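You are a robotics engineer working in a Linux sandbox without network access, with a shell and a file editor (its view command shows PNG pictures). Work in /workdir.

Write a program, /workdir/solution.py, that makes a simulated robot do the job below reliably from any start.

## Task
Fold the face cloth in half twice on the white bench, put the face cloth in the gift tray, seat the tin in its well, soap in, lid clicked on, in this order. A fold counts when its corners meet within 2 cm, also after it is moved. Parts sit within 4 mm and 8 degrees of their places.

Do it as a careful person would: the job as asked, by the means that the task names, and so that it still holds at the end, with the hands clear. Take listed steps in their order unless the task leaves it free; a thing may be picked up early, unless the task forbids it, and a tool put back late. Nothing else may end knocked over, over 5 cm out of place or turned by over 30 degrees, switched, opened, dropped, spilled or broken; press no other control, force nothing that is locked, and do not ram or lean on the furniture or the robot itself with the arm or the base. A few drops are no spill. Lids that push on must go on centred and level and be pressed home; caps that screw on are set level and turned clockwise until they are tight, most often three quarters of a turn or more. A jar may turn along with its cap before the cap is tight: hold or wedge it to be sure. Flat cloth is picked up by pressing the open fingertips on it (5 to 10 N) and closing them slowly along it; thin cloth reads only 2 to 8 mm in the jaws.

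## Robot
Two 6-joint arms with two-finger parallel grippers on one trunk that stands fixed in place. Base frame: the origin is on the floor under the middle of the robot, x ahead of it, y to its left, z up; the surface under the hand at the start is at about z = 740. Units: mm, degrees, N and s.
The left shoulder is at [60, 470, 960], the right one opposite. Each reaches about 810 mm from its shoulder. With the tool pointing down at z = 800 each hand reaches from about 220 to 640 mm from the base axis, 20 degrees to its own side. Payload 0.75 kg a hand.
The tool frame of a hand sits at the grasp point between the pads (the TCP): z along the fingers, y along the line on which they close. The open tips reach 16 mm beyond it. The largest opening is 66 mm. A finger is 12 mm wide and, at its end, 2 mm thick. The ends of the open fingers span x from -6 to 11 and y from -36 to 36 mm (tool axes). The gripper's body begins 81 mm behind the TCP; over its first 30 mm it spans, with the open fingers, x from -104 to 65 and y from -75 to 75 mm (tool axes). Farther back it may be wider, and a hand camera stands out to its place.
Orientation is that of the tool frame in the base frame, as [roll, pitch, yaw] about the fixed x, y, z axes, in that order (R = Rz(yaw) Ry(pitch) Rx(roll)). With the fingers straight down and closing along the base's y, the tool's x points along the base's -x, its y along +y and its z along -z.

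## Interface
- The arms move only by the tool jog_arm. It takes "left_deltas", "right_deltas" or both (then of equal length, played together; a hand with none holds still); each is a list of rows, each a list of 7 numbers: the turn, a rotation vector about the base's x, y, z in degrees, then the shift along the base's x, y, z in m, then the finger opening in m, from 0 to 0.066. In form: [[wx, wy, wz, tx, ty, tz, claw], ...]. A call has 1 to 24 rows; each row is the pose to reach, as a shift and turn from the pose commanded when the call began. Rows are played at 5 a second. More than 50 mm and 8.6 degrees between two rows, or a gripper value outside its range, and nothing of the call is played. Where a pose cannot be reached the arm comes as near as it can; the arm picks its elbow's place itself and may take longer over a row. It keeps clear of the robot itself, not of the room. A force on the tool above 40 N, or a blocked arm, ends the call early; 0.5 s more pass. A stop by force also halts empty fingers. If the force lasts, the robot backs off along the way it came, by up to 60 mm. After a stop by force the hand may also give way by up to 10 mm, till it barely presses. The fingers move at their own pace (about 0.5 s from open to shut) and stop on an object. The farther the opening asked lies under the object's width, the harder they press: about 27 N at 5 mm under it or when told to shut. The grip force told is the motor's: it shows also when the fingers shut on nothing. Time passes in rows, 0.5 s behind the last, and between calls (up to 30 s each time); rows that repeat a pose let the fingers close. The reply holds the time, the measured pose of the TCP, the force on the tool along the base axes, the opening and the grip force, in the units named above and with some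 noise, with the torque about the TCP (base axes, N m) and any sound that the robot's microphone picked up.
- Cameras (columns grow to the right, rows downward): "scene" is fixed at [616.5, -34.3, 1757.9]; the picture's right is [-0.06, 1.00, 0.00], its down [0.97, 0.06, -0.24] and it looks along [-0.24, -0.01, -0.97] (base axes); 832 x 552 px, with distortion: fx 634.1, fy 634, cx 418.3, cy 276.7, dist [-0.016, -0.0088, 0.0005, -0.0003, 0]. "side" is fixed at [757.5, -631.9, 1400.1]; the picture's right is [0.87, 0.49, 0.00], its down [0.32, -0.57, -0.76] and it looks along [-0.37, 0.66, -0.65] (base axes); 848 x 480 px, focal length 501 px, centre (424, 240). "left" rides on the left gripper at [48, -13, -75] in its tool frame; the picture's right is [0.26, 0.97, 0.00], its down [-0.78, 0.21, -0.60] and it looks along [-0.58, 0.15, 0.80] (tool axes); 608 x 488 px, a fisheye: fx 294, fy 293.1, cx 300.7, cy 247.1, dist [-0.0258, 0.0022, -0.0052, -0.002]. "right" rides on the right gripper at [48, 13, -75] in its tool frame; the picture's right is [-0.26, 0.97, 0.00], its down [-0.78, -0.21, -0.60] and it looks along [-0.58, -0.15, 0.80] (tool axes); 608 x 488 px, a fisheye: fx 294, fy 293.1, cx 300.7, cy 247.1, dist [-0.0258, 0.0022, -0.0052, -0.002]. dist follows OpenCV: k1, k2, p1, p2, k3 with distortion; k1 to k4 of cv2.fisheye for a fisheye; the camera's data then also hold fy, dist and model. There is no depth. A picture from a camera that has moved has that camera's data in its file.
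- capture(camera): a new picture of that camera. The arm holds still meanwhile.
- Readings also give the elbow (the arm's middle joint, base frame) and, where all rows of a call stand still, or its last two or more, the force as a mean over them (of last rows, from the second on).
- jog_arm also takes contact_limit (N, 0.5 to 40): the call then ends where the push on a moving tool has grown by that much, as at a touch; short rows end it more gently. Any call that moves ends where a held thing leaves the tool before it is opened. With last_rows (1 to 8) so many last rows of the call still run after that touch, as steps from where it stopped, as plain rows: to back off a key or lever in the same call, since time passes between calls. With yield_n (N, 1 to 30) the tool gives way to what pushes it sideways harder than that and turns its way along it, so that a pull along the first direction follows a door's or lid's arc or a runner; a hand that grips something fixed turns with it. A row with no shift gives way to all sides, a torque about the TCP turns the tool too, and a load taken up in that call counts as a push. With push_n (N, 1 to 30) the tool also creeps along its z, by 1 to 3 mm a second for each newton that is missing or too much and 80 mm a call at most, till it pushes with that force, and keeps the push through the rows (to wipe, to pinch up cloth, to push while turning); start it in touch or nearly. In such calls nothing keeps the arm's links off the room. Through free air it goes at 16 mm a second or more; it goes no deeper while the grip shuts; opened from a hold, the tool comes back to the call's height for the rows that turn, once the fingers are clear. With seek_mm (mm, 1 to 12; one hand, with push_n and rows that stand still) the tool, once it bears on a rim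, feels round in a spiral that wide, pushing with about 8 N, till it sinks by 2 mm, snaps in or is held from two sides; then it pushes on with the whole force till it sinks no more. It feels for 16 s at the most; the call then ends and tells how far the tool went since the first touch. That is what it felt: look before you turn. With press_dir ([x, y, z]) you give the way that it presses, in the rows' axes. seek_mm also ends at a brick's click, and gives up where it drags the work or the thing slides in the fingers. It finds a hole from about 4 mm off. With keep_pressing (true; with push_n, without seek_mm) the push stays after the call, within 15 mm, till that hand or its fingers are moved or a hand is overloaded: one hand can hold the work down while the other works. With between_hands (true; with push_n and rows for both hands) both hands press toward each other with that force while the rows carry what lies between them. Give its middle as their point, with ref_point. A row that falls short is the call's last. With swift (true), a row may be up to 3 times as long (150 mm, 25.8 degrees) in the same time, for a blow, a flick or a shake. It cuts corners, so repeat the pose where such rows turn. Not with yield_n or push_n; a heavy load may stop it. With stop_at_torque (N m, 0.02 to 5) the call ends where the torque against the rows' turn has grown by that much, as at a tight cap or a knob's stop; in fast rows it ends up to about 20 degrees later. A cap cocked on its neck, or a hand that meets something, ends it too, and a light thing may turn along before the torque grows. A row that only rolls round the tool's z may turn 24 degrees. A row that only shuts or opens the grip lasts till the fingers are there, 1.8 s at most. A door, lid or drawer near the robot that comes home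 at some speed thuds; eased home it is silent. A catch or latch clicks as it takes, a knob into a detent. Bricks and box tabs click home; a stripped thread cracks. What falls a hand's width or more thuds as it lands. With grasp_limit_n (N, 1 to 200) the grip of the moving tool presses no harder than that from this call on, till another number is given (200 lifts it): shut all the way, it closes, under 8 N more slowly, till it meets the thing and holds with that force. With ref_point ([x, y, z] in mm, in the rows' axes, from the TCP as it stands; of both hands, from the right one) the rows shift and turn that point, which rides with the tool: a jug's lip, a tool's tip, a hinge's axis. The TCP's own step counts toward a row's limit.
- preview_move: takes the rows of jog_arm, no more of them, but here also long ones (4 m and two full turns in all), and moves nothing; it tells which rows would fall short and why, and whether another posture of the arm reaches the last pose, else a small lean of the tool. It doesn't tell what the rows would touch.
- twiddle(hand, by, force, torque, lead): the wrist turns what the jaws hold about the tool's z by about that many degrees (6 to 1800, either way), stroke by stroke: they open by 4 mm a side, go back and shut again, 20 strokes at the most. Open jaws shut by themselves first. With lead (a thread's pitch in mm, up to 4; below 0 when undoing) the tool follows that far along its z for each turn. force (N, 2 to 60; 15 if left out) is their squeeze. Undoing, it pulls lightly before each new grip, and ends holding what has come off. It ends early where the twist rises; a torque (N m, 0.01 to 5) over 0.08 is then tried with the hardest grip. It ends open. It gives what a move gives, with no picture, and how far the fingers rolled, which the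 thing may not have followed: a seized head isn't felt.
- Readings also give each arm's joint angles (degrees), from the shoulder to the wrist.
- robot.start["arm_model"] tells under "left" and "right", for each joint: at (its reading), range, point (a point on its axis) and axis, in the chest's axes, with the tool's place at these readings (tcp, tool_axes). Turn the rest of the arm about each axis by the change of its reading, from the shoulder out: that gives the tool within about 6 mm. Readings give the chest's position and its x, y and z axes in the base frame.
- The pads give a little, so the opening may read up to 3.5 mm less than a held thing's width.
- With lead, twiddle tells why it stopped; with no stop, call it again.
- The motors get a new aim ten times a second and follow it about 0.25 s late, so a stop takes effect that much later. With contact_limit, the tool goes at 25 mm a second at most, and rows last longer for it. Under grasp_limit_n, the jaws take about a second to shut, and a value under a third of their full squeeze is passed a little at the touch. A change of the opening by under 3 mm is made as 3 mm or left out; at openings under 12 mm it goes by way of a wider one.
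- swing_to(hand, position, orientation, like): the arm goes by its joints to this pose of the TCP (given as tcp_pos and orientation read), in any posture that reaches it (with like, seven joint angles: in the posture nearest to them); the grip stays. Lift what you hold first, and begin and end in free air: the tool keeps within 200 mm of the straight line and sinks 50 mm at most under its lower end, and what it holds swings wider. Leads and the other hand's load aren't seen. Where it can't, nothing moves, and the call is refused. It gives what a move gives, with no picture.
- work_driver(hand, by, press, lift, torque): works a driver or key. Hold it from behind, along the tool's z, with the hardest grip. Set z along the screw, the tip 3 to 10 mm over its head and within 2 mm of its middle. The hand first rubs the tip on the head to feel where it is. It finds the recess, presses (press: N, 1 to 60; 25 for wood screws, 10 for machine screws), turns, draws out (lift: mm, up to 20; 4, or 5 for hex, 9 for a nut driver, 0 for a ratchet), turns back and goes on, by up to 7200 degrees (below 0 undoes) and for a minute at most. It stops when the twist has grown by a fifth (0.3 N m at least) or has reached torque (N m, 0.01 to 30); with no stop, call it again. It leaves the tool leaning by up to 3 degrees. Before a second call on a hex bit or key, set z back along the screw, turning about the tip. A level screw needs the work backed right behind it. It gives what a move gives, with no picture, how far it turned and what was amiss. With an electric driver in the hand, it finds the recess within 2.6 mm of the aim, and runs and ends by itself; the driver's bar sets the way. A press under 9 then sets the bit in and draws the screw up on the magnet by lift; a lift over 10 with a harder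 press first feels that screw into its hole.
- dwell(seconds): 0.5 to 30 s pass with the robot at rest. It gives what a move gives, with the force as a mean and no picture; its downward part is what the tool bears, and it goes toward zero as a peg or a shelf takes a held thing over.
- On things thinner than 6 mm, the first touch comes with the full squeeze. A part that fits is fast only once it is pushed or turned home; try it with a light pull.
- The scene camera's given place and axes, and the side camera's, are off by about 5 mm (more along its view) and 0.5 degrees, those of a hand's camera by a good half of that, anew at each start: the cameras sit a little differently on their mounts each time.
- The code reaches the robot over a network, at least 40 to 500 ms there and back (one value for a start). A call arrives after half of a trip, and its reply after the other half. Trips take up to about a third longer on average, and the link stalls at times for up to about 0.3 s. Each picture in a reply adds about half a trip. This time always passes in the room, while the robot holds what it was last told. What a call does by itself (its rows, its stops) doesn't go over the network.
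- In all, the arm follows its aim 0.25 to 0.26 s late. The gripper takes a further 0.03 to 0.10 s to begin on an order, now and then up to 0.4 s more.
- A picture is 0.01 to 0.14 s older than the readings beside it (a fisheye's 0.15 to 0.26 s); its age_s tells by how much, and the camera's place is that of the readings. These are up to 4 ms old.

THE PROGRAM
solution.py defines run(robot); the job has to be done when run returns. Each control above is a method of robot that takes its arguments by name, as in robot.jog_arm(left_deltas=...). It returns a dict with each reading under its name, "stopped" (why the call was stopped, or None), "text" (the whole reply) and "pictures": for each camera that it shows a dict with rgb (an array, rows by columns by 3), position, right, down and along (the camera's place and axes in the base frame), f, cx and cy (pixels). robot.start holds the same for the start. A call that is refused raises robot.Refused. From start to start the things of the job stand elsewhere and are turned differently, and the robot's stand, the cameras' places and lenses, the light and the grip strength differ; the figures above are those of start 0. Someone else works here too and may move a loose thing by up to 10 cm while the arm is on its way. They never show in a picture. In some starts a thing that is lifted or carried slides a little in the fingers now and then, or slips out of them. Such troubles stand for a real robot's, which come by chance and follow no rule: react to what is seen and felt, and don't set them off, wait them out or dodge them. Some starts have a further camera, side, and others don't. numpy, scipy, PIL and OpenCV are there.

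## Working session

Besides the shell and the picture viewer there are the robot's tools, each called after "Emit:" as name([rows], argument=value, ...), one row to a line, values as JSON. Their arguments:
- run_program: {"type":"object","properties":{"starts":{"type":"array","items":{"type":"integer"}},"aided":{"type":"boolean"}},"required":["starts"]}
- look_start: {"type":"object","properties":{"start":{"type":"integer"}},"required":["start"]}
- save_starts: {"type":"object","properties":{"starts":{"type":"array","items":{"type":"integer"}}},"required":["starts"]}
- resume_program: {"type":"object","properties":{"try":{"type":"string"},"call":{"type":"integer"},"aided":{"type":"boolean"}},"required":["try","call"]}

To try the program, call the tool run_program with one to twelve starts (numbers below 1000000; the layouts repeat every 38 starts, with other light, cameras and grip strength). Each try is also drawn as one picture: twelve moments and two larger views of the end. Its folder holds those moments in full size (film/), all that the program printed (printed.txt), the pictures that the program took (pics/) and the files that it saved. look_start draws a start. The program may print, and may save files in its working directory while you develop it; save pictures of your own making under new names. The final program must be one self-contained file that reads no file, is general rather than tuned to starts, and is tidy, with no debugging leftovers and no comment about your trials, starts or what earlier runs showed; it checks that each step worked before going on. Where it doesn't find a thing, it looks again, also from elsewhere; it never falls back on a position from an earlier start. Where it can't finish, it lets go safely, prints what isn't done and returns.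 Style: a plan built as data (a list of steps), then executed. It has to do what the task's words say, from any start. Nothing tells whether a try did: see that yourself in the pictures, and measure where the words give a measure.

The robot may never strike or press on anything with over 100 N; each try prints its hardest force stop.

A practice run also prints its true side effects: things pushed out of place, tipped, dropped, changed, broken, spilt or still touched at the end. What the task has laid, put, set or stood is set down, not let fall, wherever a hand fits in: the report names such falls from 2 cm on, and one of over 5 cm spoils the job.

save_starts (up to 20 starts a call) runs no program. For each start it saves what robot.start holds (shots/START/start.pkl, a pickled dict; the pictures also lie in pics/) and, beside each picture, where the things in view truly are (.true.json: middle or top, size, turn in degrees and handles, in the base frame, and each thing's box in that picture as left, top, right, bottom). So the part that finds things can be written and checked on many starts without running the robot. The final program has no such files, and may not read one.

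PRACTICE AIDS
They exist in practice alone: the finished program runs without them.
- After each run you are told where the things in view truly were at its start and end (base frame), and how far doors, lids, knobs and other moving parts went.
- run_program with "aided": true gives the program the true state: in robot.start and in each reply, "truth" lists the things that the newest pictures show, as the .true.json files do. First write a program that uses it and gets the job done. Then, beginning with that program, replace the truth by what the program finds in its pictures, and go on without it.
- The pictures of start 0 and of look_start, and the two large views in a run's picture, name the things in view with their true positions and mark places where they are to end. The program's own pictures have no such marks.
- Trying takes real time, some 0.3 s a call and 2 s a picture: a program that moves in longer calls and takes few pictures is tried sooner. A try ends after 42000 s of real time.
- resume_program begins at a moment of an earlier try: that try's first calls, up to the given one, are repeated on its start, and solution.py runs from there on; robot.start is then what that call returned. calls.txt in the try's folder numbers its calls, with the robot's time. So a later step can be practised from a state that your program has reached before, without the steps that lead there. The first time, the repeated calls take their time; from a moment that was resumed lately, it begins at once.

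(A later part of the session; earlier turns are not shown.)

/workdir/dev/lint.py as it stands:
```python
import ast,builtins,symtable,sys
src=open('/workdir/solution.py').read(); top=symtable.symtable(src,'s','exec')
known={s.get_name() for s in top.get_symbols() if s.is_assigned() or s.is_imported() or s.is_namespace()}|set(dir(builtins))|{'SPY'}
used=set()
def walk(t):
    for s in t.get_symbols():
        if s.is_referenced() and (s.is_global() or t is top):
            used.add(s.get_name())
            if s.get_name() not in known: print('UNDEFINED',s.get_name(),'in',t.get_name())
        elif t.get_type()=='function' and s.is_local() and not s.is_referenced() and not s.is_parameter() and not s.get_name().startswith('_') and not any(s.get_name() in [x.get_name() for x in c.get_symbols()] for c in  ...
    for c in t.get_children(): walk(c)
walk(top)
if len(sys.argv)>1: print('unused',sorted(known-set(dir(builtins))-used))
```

View /workdir/dev/img/a.png

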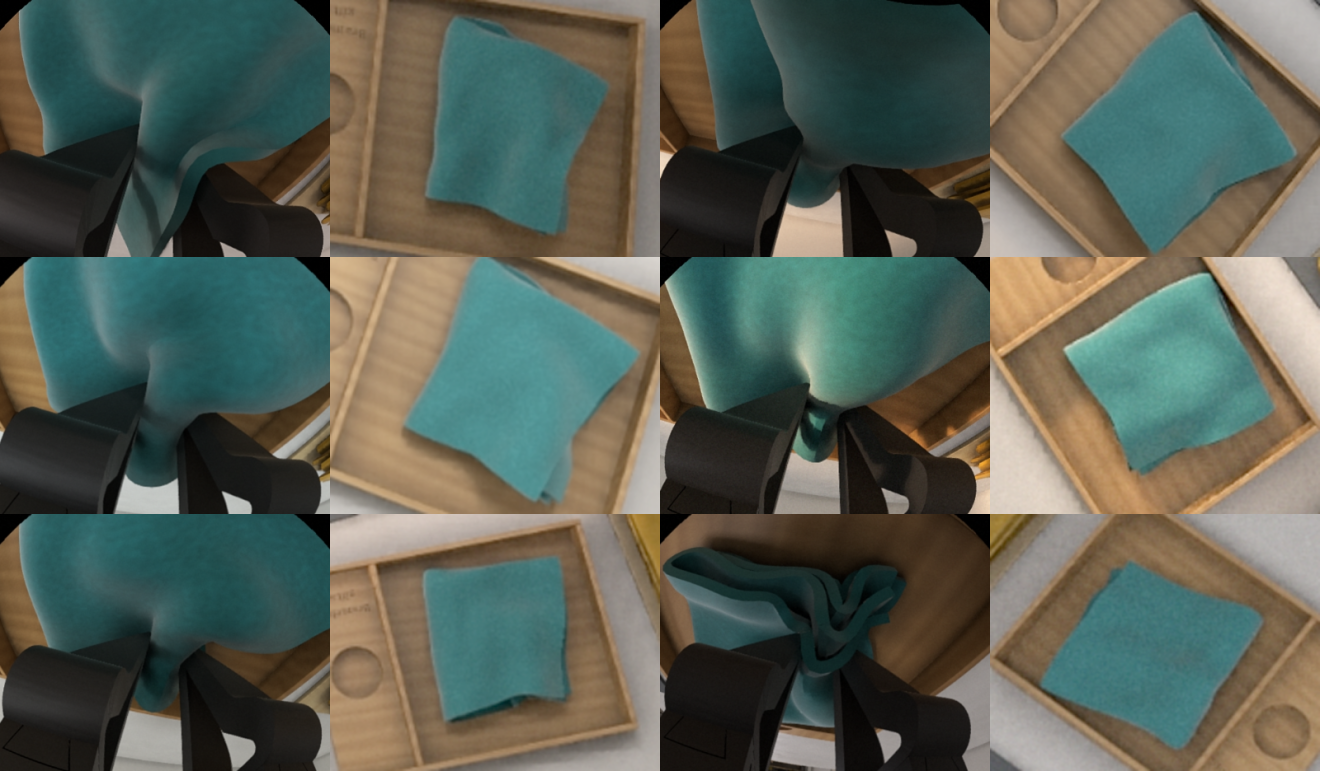

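```bash
cd /workdir; wc -l src/*.py; cat dev/build.sh
```

```text
  108 src/a_base.py
  268 src/b_view.py
  101 src/c_parts.py
   77 src/d_cloth.py
  182 src/e_arm.py
  122 src/f_cal.py
  168 src/g_fold.py
 1026 total
#!/bin/bash
# build.sh [experiment]  -> solution.py
cd /workdir
if [ -n "$1" ]; then cat src/[a-y]_*.py dev/hooks.py dev/$1.py > solution.py; else cat src/[a-z]_*.py > solution.py; fi
python3 -m py_compile solution.py && python3 dev/lint.py && wc -l solution.py
```

```bash
cd /workdir; cat src/a_base.py src/b_view.py
```

```text
"""Folds a face cloth twice, lays it in a gift tray and packs a soap tin beside it.

Lengths are in mm, angles in degrees and forces in N. A pose is a 4 x 4 matrix.
The world frame is the base frame, with its height tied to the bench top.
"""
import copy
from collections import namedtuple

import cv2
import numpy as np

BENCH = 740.0
WORK_AREA = (170.0, 930.0, -620.0, 640.0)   # x from, x to, y from, y to
UP = np.array([0.0, 0.0, 1.0])
HANDS = ("left", "right")
SIDE = {"left": 1, "right": -1}
EDGE_SLOPE = 0.008                          # least change per pixel that counts as an edge

OPEN = 66.0
FINGERTIPS = (5.5, 0.0, 16.0)               # in the tool frame
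WRIST = (0.0, 0.0, -200.0)
REACH = 584.0                               # from shoulder to wrist
PLAY = np.array([0.2, 0.58, 0.44, 0.07, 0.09, 0.12])   # by how much each joint trails its command

# The tray in its own frame: x runs toward the end with the well.
TRAY_HALF = (151.0, 111.0)
TRAY_WALL, TRAY_HEIGHT, TRAY_FLOOR = 6.0, 28.0, 5.0
DIVIDER_X, BLOCK_HEIGHT = 70.0, 15.0
WELL_X, WELL_RADIUS = 112.0, 26.6
COMPARTMENT_X = -37.5
TIN_BORE = 24.7                             # radius
LID_RING = (18.0, 22.0)                     # radii of the gold ring on the lid


class Trouble(Exception):
    """A step did not go as meant and has to be begun anew."""


# ---------------------------------------------------------------- geometry

def unit(vector):
    vector = np.asarray(vector, float)
    return vector / np.linalg.norm(vector, axis=-1, keepdims=True)


def heading(azimuth):
    return np.array([np.cos(np.radians(azimuth)), np.sin(np.radians(azimuth)), 0.0])


def azimuth_of(vector):
    return float(np.degrees(np.arctan2(vector[1], vector[0])))


def wrapped(angle):
    return (angle + 180.0) % 360.0 - 180.0


def level(point, height):
    return np.array([point[0], point[1], height], float)


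def turn(vector):
    return cv2.Rodrigues(np.radians(np.asarray(vector, float)))[0]


def turn_vector(rotation):
    skew = (rotation - rotation.T)[[2, 0, 1], [1, 2, 0]] / 2
    sine = np.linalg.norm(skew)
    return skew * np.degrees(np.arctan2(sine, (np.trace(rotation) - 1) / 2)) / max(sine, 1e-12)


def frame(position=(0, 0, 0), rotation=np.eye(3)):
    pose = np.eye(4)
    pose[:3, :3], pose[:3, 3] = rotation, position
    return pose


def inverse(pose):
    return frame(-pose[:3, 3] @ pose[:3, :3], pose[:3, :3].T)


def place(pose, points):
    return np.asarray(points, float) @ pose[:3, :3].T + pose[:3, 3]


def nudged(pose, step, pivot=None):
    """The pose shifted by step[:3] and turned by step[3:] about the pivot or its own origin."""
    pivot, rotation = pose[:3, 3] if pivot is None else pivot, turn(step[3:])
    return frame(pivot + rotation @ (pose[:3, 3] - pivot) + step[:3], rotation @ pose[:3, :3])


def moved(pose, shift):
    return frame(pose[:3, 3] + shift, pose[:3, :3])


def step_between(start, end):
    return np.r_[end[:3, 3] - start[:3, 3], turn_vector(end[:3, :3] @ start[:3, :3].T)]


def solve(misfit, guess, spread, scale, rounds=4):
    """Robust least squares for unknowns that are expected within spread of zero."""
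    x, spread = np.array(guess, float), np.asarray(spread, float)
    for _ in range(rounds):
        error = misfit(x)
        slopes = np.array([(misfit(x + dx) - error) / 1e-3 for dx in np.eye(len(x)) * 1e-3])
        weighted = slopes / (1 + (error / scale) ** 2)
        x -= np.linalg.solve(weighted @ slopes.T + np.diag(spread ** -2.0), weighted @ error + x / spread ** 2)
    return x


# ---------------------------------------------------------------- pictures

def stated_pose(picture):
    u, _, v = np.linalg.svd(np.array([picture["right"], picture["down"], picture["along"]], float).T)
    return frame(picture["position"], u @ v)


def sample(image, pixels):
    """Image values at fractional pixels, given as an array of rows x columns x 2."""
    return cv2.remap(image, pixels.astype(np.float32), None, cv2.INTER_LINEAR, borderMode=cv2.BORDER_CONSTANT)


class Chart:
    """A grid on a level plane, for looking at a picture as from straight above."""

    def __init__(self, height, cell, area=WORK_AREA):
        self.cell, self.origin = cell, np.array([area[0], area[2], height])
        x, y = np.meshgrid(np.arange(area[0], area[1], cell), np.arange(area[2], area[3], cell))
        self.points = np.dstack([x, y, np.full_like(x, height)]).astype(float)

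    @classmethod
    def around(cls, point, radius, cell):
        return cls(point[2], cell, (point[0] - radius, point[0] + radius, point[1] - radius, point[1] + radius))

    def world(self, cells):
        cells = np.asarray(cells, float)
        return self.origin + self.cell * np.concatenate([cells, 0 * cells[..., :1]], -1)


class View:
    """A picture, its lens and the pose of the camera that took it."""

    def __init__(self, picture, pose):
        self.pose = pose
        self.focal = np.array([picture["f"], picture.get("fy", picture["f"])], float)
        self.centre = np.array([picture["cx"], picture["cy"]], float)
        self.fisheye = picture.get("model") == "fisheye"
        self.dist = np.array(picture.get("dist", [0.0] * 5), float)
        self.rgb = cv2.GaussianBlur(np.asarray(picture["rgb"], np.float32)[..., :3], (0, 0), 0.7)
        self.clear = np.zeros(self.rgb.shape[:2], np.uint8)
        self.clear[2:-2, 2:-2] = 1
        if self.fisheye:
            rows, columns = np.indices(self.clear.shape)
            self.clear[np.hypot(columns - self.centre[0], rows - self.centre[1]) > self.focal[0]] = 0
        red, green, blue = np.moveaxis((self.rgb + 6) / self.bench_colour(), 2, 0)
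        self.warm = (red - blue) / (red + blue)
        self.teal = (green - red) / (green + red)
        self.yellow = (green - blue) / (green + blue)
        self.light = (red + green + blue) / 3
        self.tone = np.sqrt(np.dstack([red, green, blue]))
        self.brown, self.gold, self.green = red - blue, green - blue, green - red
        self.shade = np.sqrt(self.light)
        self.dim = np.minimum(self.rgb.max(2), 110) / 400

    def bench_colour(self):
        colours = sample(self.rgb, self.project(Chart(BENCH, 8.0).points)).reshape(-1, 3)
        colours = colours[colours.min(1) > 0.6 * colours.max(1)]
        if len(colours) < 50:
            return np.full(3, 180.0, np.float32)
        brightness = colours.sum(1)
        return np.median(colours[brightness >= np.median(brightness)], 0) + 6

    def posed(self, pose):
        view = copy.copy(self)
        view.pose = pose
        return view

    def project(self, points):
        x, y, z = np.moveaxis((np.asarray(points, float) - self.pose[:3, 3]) @ self.pose[:3, :3], -1, 0)
        k = self.dist
        if self.fisheye:
            radius = np.hypot(x, y) + 1e-9
            angle = np.minimum(np.arctan2(radius, z), 1.4)
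            a = angle ** 2
            gain = angle * (1 + a * (k[0] + a * (k[1] + a * (k[2] + a * k[3])))) / radius
            x, y = x * gain, y * gain
        else:
            x, y = x / np.maximum(z, 1.0), y / np.maximum(z, 1.0)
            a = x * x + y * y
            b = np.minimum(a, 1.5)
            gain = 1 + b * (k[0] + b * (k[1] + b * k[4]))
            x, y = (x * gain + 2 * k[2] * x * y + k[3] * (a + 2 * x * x),
                    y * gain + 2 * k[3] * x * y + k[2] * (a + 2 * y * y))
        return np.stack([x, y], -1) * self.focal + self.centre

    def hide(self, corners):
        """Marks what the convex body with these corners covers."""
        pixels = self.project(corners[:, None] + np.linspace(0, 1, 3)[:, None, None, None] * (corners - corners[:, None]))
        cv2.fillConvexPoly(self.clear, cv2.convexHull(pixels.reshape(-1, 2).round().astype(np.int32)), 0)

    def at(self, image, points):
        pixels = self.project(points)
        return sample(image, pixels) if pixels.ndim == 3 else sample(image, pixels.reshape(1, -1, 2))[0]

    def sees(self, points):
        return self.at(self.clear, points) > 0

    def across(self, edge, offsets):
        """Pixels and normals of an edge, and the picture's slope at these offsets from it."""
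        pixels = self.project(edge.points)
        along = unit(self.project(edge.points + 0.1 * edge.tangents) - pixels + 1e-12)
        normals = along[:, ::-1] * [-1, 1]
        section = pixels[:, None] + normals[:, None] * offsets[:, None]
        profile = np.mean([sample(getattr(self, edge.channel), section + along[:, None] * k) for k in (-1.5, 0, 1.5)], 0)
        slope = np.gradient(profile, offsets, axis=1)
        if slope.ndim == 3:
            return pixels, normals, np.linalg.norm(slope, axis=2)
        return pixels, normals, edge.sign * slope if edge.sign else np.abs(slope)

    def match(self, edge, reach):
        """For each point of an edge, the strongest slope within reach: its pixel, normal and whether there is one."""
        offsets = np.arange(-reach - 1, reach + 1.1, 0.5)
        pixels, normals, slope = self.across(edge, offsets)
        inner = slope[:, 1:-1]
        peaks = inner * (inner >= slope[:, :-2]) * (inner >= slope[:, 2:])
        best = 1 + np.argmax(peaks * (1 - 0.6 * (offsets[1:-1] / (reach + 1)) ** 2), 1)
        before, top, after = (slope[np.arange(len(best)), best + k] for k in (-1, 0, 1))
        offset = offsets[best] + 0.25 * np.clip((before - after) / np.minimum(before - 2 * top + after, -1e-9), -1, 1)
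        found = pixels + normals * offset[:, None]
        good = (top > EDGE_SLOPE) & (top >= np.maximum(before, after)) & (np.abs(offset) < reach)
        return found, normals, good & (sample(self.clear, found[None])[0] > 0)


# An edge shows in one channel of a view, as a rise (sign 1) or fall (-1) toward its right, or either way (0).
Edge = namedtuple("Edge", "points tangents channel sign")
Fit = namedtuple("Fit", "pose support seen")


def line(start, end, count, channel="tone", sign=0):
    start, end = np.array(start, float), np.array(end, float)
    return Edge(np.linspace(start, end, count), np.tile(unit(end - start), (count, 1)), channel, sign)


def circle(radius, height, channel="tone", sign=0, centre=(0, 0), count=48):
    angles = np.arange(count) * 2 * np.pi / count
    out = np.stack([np.cos(angles), np.sin(angles), 0 * angles], 1)
    return Edge(out * radius + [*centre, height], np.cross(UP, out), channel, sign)


def posed_edges(view, shape, pose):
    """The shape's edges that show in the view, each in the shape's frame and in the world."""
    return [(edge, edge._replace(points=place(pose, edge.points), tangents=edge.tangents @ pose[:3, :3].T))
            for edge in shape(place(inverse(pose), view.pose[:3, 3]))]


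def scan_shape(view, shape, guess, spread, start):
    """Tries many steps from the guess, and returns the one that lays the shape on the most edges."""
    offsets, rows, motions = np.arange(-60.0, 61.0), [], []
    for edge, posed in posed_edges(view, shape, nudged(guess, start)):
        pixels, normals, slope = view.across(posed, offsets)
        free = sample(view.clear, pixels[:, None] + normals[:, None] * offsets[:, None])
        rows.append(np.maximum(slope, 0) / (np.abs(slope) + 2 * EDGE_SLOPE) * free)
        motions.append([((view.project(place(nudged(guess, start + dx), edge.points)) - pixels) * normals).sum(1) / 0.01
                        for dx in np.eye(6) * 0.01])
    table, motion = np.vstack(rows).astype(np.float32), np.hstack(motions)
    random = np.random.default_rng(0)
    steps = random.normal(size=(6000, 6)) * spread
    for blur, scatter in ((2.0, 0.3), (1.5, 0.15), (1.0, 0.07), (0.7, 0.0)):
        columns = np.clip(np.rint((steps - start) @ motion).astype(int) + 60, 0, 120)
        score = cv2.GaussianBlur(table, (13, 1), blur)[np.arange(len(table)), columns].mean(1)
        best = steps[np.argsort(0.004 * ((steps / spread) ** 2).sum(1) - score)[:60]]
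        steps = np.repeat(best, 60, 0) + random.normal(size=(3600, 6)) * spread * scatter
    return best[0]


def fit_shape(views, shape, guess, spread, reaches, pivot=None, start=(0,) * 6):
    """Moves a shape's edges onto those in the views, searching less widely each round.

    shape(eye) lists the edges that show from an eye in the shape's frame. In the result, support is
    the share of the points in sight that lie on an edge, and seen is the share that is in sight.
    """
    x = np.array(start, float)
    for reach in reaches:
        pose, matches, in_sight, total = nudged(guess, x, pivot), [], 0, 0
        for view in views:
            parts = []
            for edge, posed in posed_edges(view, shape, pose):
                found, normals, good = view.match(posed, reach)
                visible = view.sees(posed.points)
                parts.append(np.hstack([edge.points, found, normals])[good & visible])
                in_sight, total = in_sight + visible.sum(), total + len(visible)
            matches.append((view, *np.hsplit(np.vstack(parts), [3, 5])))

        def misfit(step):
            trial = nudged(guess, step, pivot)
            return np.concatenate([((view.project(place(trial, points)) - found) * normals).sum(1)
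                                   for view, points, found, normals in matches])

        x = solve(misfit, x, spread, max(reach / 5, 0.6), rounds=3)
    return Fit(nudged(guess, x, pivot), np.sum(np.abs(misfit(x)) < 0.8) / max(in_sight, 1), in_sight / total)


# ---------------------------------------------------------------- the fingers

def finger_edges(_eye):
    """The outline of the fully open fingers as a hand camera sees it, in the tool frame."""
    outline = (((14.61, 13.85, -14), (9.12, 1.72, 13.6), 20), ((6.67, -0.2, 16), (0.26, -0.2, 16), 5),
               ((-1.99, 0, 13.6), (-14.09, 3.07, -24), 24))
    return [line(*(np.add([start, end], [0, OPEN / 2, 0]) * [1, side, 1]), count, "dim", side)
            for side in (-1, 1) for start, end, count in outline]


def finger_bodies(opening):
    """Corners of convex bodies that hold the fingers and their knuckles, in the tool frame."""
    blade = [(10, -1.2, 17), (-2.5, -1.2, 17), (10, 2, 17), (-2.5, 2, 17), (22, -1.2, -45), (-24, 3, -45),
             (23, 30, -45), (-24, 30, -45)]
    knuckle = [(21, -1.2, -29), (21, 26, -29), (-24, 3, -45), (-24, 40, -40), (24, -1.2, -70), (24, 45, -70),
               (-40, 3, -70), (-40, 60, -70)]
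    return [(np.array(body) + [0, opening / 2, 0]) * [1, side, 1] for body in (blade, knuckle) for side in (-1, 1)]


# ---------------------------------------------------------------- the tray

def tray_outline(eye):
    """The edges between tray and bench, anticlockwise."""
    x, y = TRAY_HALF
    right, left = (0 if side * eye[1] > y else TRAY_HEIGHT for side in (-1, 1))
    closed, low = 0 if eye[0] < -x else TRAY_HEIGHT, 0 if eye[0] > x else BLOCK_HEIGHT
    sides = (((5 - x, -y, right), (x - 5, -y, right), 48), ((x, 12 - y, low), (x, y - 12, low), 34),
             ((x - 5, y, left), (5 - x, y, left), 48), ((-x, y - 5, closed), (-x, 5 - y, closed), 34))
    return [line(*side, "brown", -1) for side in sides]


def tray_edges(eye):
    x, y, top = TRAY_HALF[0] - TRAY_WALL, TRAY_HALF[1] - TRAY_WALL, TRAY_HEIGHT
    edges = tray_outline(eye) + [circle(WELL_RADIUS, BLOCK_HEIGHT, centre=(WELL_X, 0))]
    edges += [line((at, 5 - y, top), (at, y - 5, top), 30) for at in (-x, DIVIDER_X, DIVIDER_X + TRAY_WALL)]
    for side in (-y, y):
        edges += [line((5 - x, side, top), (DIVIDER_X - 5, side, top), 30), line((82, side, top), (x, side, top), 10)]
    return edges


def search_tray(view, yaws):
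    """The place and turn of the wooden rectangle that has bare bench round it."""
    chart = Chart(BENCH + TRAY_HEIGHT / 2, 5.0)
    wood = (view.warm > 0.17) & (view.yellow < 0.33)
    evidence = np.where(wood, 1.0, np.where(view.light > 0.5, -1.0, 0.0)).astype(np.float32) * view.clear
    evidence = view.at(evidence, chart.points)
    grid = Chart.around(np.zeros(3), 220, chart.cell).points
    best = (0.3, None)
    for yaw in yaws:
        beyond = (np.abs(grid @ turn(UP * yaw))[..., :2] - TRAY_HALF).max(2)
        kernel = np.select([beyond < -40, beyond < 0, beyond < 25], [0.3, 1.0, -1.0]).astype(np.float32)
        score = cv2.filter2D(evidence, -1, kernel / np.abs(kernel).sum(), borderType=cv2.BORDER_CONSTANT)
        _, peak, _, cell = cv2.minMaxLoc(score)
        if peak > best[0]:
            best = (peak, frame(level(chart.world(cell), BENCH), turn(UP * yaw)))
    return best[1]


def fit_tray(views, guess, spread, pivot=None):
    outline = fit_shape(views, tray_outline, guess, spread, (20, 12, 6, 4), pivot)
    start = step_between(*(pose @ frame(place(inverse(guess), guess[:3, 3] if pivot is None else pivot))
                           for pose in (guess, outline.pose)))
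    return fit_shape(views, tray_edges, guess, spread, (4, 3, 2), pivot, start)


def find_tray(view, spread, yaw=None):
    """The tray's pose from one view, or None. yaw is its turn where that is roughly known."""
    rough = search_tray(view, range(0, 180, 4) if yaw is None else yaw + np.arange(-32, 33, 4))
    if rough is None:
        return None
    flips = (0, 180) if yaw is None else (0,)
    fit = max((fit_tray([view], rough @ frame(rotation=turn(UP * flip)), spread) for flip in flips),
              key=lambda each: each.support)
    return fit if fit.support > 0.55 and fit.seen > 0.4 else None
```

```bash
cd /workdir; cat src/c_parts.py src/d_cloth.py
```

```text
# ---------------------------------------------------------------- the round parts

def drum_outline(eye, radius, height, rounding, channel, sign):
    """The silhouette of an upright drum with rounded edges whose top centre is the origin."""
    ring = circle(radius - rounding, 0, channel, sign)
    out, sight = unit(ring.points), unit(eye - ring.points + UP * height / 2)
    facing = (out * sight).sum(1, keepdims=True)
    normals = unit(out * np.abs(sight[:, 2:]) - UP * facing)
    points = ring.points - UP * np.where(facing > 0, height - rounding, rounding) + rounding * normals
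    edges = [ring._replace(points=points)]
    if np.hypot(*eye[:2]) > 1.5 * radius:
        for side in (-1, 1):
            foot = radius * heading(azimuth_of(eye) + side * np.degrees(np.arccos(radius / np.hypot(*eye[:2]))))
            edges.append(line(*[foot - UP * rounding, foot - UP * (height - rounding)][::-side], 5, channel, sign))
    return edges


def tin_edges(eye):
    return [circle(TIN_BORE, 0, "shade", 1, count=72)] + drum_outline(eye, TIN.radius, TIN.height, 0.3, "tone", 0)


def soap_edges(eye):
    return drum_outline(eye, SOAP.radius, SOAP.height, 3.0, "gold", -1)


def lid_edges(eye):
    ring = [circle(LID_RING[0], 0, "gold", 1), circle(LID_RING[1], 0, "gold", -1)]
    return ring + drum_outline(eye, LID.radius, LID.height, 0.5, "tone", 0)


def band(cell, inner, outer):
    """A kernel that averages over a ring, and the outward direction in each of its cells."""
    x, y = np.meshgrid(*[np.arange(-int(40 / cell), int(40 / cell) + 1) * cell] * 2)
    ring = ((np.hypot(x, y) >= inner) & (np.hypot(x, y) <= outer)).astype(np.float32)
    return ring / ring.sum(), np.arctan2(y, x).astype(np.float32)


def ring_mean(image, cell, inner, outer):
    return cv2.filter2D(image.astype(np.float32), -1, band(cell, inner, outer)[0])


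def soap_evidence(view, chart):
    gold = np.clip((view.at(view.yellow * view.clear, chart.points) - 0.19) / 0.07, 0, 1)
    return ring_mean(gold, chart.cell, 0, 18) - ring_mean(gold, chart.cell, 28, 36)


def lid_evidence(view, chart):
    gold = np.clip(view.at(view.yellow * view.clear, chart.points) / 0.12, 0, 1)
    inside = ring_mean(gold, chart.cell, 0, 13) + ring_mean(view.at(view.light, chart.points) < 0.4, chart.cell, 0, 22)
    return 1.3 * (ring_mean(gold, chart.cell, 17.5, 22) - inside - 0.5 * ring_mean(gold, chart.cell, 25, 27))


def tin_evidence(view, chart):
    shade, clear = view.at(view.shade, chart.points), cv2.erode(view.at(view.clear, chart.points), np.ones((5, 5)))
    slope_y, slope_x = np.gradient(cv2.GaussianBlur(shade, (0, 0), 0.8), chart.cell)
    size = (slope_x ** 2 + slope_y ** 2 + 0.006 ** 2) / np.maximum(clear, 1e-6)
    kernel, outward = band(chart.cell, TIN.radius - 3, TIN.radius + 1)
    round_edge = (cv2.filter2D(((slope_x ** 2 - slope_y ** 2) / size).astype(np.float32), -1, kernel * np.cos(2 * outward))
                  + cv2.filter2D((2 * slope_x * slope_y / size).astype(np.float32), -1, kernel * np.sin(2 * outward)))
    not_metal = (view.at(view.yellow, chart.points) > 0.08) | (view.at(view.teal, chart.points) > 0.2) | (shade < 0.55)
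    return 1.3 * round_edge - 2 * ring_mean(not_metal, chart.cell, 0, 22)


# A part's frame lies at the middle of its top. depth is how far below that the fingertips take it.
Part = namedtuple("Part", "name radius height depth squeeze evidence edges")
TIN = Part("tin", 26.0, 28.0, 13.0, 14.0, tin_evidence, tin_edges)
SOAP = Part("soap", 22.0, 24.0, 11.0, 10.0, soap_evidence, soap_edges)
LID = Part("lid", 28.0, 13.0, 9.5, 18.0, lid_evidence, lid_edges)


def spots(view, part, chart, most=3):
    """The likeliest places of a part's top, best first."""
    evidence, found = part.evidence(view, chart), []
    while len(found) < most:
        _, peak, _, cell = cv2.minMaxLoc(evidence)
        if peak < 0.25:
            break
        found.append(chart.world(cell))
        cv2.circle(evidence, cell, int(12 / chart.cell), 0, -1)
    return found


def fit_part(view, part, guess, spread):
    step = np.zeros(6)
    for _ in range(2):
        step = scan_shape(view, part.edges, guess, np.asarray(spread, float), step)
    return fit_shape([view], part.edges, guess, spread, (3, 2, 2), start=step)


def find_part(view, part, near, radius):
    """The best fit of a part that stands about upright within radius of a point, or None."""
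    fits = [fit_part(view, part, frame(spot), [3, 3, 2.5, 7, 7, 0.01])
            for spot in spots(view, part, Chart.around(near, radius + 40, 1.0))]
    fit = max((each for each in fits if each.seen > 0.6), key=lambda each: each.support, default=None)
    return fit if fit and fit.support > 0.5 else None


def tilt_of(pose):
    return float(np.degrees(np.arccos(np.clip(pose[2, 2], -1, 1))))


# ---------------------------------------------------------------- the cloth and the bench

def cloth_mask(view, points):
    """Which of the points the cloth covers in the view."""
    teal, green = (view.at(image, points) for image in (view.teal, view.green))
    sure = (teal > 0.2) & view.sees(points)
    if sure.sum() < 50:
        return np.zeros_like(sure)
    return ((teal > 0.8 * np.median(teal[sure])) | (green > 0.5 * np.median(green[sure]))) & view.sees(points)


def cloth_outline(view, height=3.0):
    """Points round the largest teal patch, anticlockwise and about 1 mm apart, or None."""
    chart = Chart(BENCH + height, 1.0)
    patch = cv2.morphologyEx(cloth_mask(view, chart.points).astype(np.uint8), cv2.MORPH_OPEN, np.ones((3, 3)))
    contour = max(cv2.findContours(patch, cv2.RETR_EXTERNAL, cv2.CHAIN_APPROX_NONE)[0], key=cv2.contourArea, default=None)
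    return chart.world(contour[::-1, 0]) if contour is not None and cv2.contourArea(contour) > 3000 else None


def cloth_end(view, point, outward, lanes):
    """How far beyond the point the cloth ends, on lines that lie these distances to its left. None where that is hidden."""
    along = np.arange(-50.0, 60.0, 0.5)
    points = point + np.cross(UP, outward) * np.asarray(lanes, float)[:, None, None] + outward * along[:, None]
    cloth, bare = cloth_mask(view, points), view.sees(points) & (view.at(view.light, points) > 0.45)
    last = len(along) - 1 - np.argmax(cloth[:, ::-1], 1)
    ends = [along[k] for lane, k in enumerate(last) if k > 4 and cloth[lane, k - 4] and bare[lane, k + 8:k + 32].any()]
    return float(np.median(ends)) if len(ends) >= 3 else None


def outline_edge(outline, stride=8):
    tangents = unit(np.roll(outline, -4, 0) - np.roll(outline, 4, 0) + 1e-9)
    return Edge(outline[::stride], tangents[::stride], "green", -1)


def area_of(outline):
    return cv2.contourArea(outline[:, :2].astype(np.float32))


def corners_of(outline, azimuth=None):
    """The near left, near right, far right and far left corner of an outline that is about square to the azimuth."""
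    if azimuth is None:
        azimuth = (cv2.minAreaRect(outline[:, :2].astype(np.float32))[2] + 45) % 90 - 45
    corners = []
    for diagonal in (135, -135, -45, 45):
        index = np.argmax(outline @ heading(azimuth + diagonal))
        sides = [cv2.fitLine(outline[(index + way * np.arange(8, 40)) % len(outline), :2].astype(np.float32),
                             cv2.DIST_HUBER, 0, 0.01, 0.01).ravel() for way in (-1, 1)]
        normals = np.array([[-side[1], side[0]] for side in sides], float)
        crossing = np.linalg.lstsq(normals, [normal @ side[2:] for normal, side in zip(normals, sides)], rcond=None)[0]
        sharp = np.linalg.norm(crossing - outline[index, :2]) < 10
        corners.append(level(crossing, outline[index, 2]) if sharp else outline[index])
    return np.array(corners)


def bench_edges(view, inside):
    """The x of the bench's near edge and the y of its right edge, given points that lie on the bench."""
    chart = Chart(BENCH, 2.0)
    light, seen = view.at(view.light, chart.points), view.sees(chart.points)
    found = []
    for axis in (0, 1):
        places = chart.points[0, :, 0] if axis == 0 else chart.points[:, 0, 1]
        before, after = (np.roll(light, shift, 1 - axis) for shift in (1, -1))
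        rise = np.clip(after - before - 0.02, 0, 0.15) * np.roll(seen, 5, 1 - axis) * (np.roll(light, -4, 1 - axis) > 0.6)
        length = rise.sum(axis) / 0.15 * chart.cell * (places < inside[:, axis].min() - 3) * (places > places[5])
        found.append(places[np.argmax(length)] if length.max() > 100 else inside[:, axis].min())
    return found


def clutter(view):
    """Points of the bench plane that are covered by something other than the cloth."""
    chart = Chart(BENCH, 3.0)
    light, yellow, teal = (view.at(image, chart.points) for image in (view.light, view.yellow, view.teal))
    near_cloth = cv2.dilate((teal > 0.1).astype(np.uint8), np.ones((7, 7))) > 0
    covered = ((light < 0.58) | (yellow > 0.08)) & ~near_cloth & view.sees(chart.points)
    return chart.points[cv2.morphologyEx(covered.astype(np.uint8), cv2.MORPH_OPEN, np.ones((2, 2))) > 0]
```

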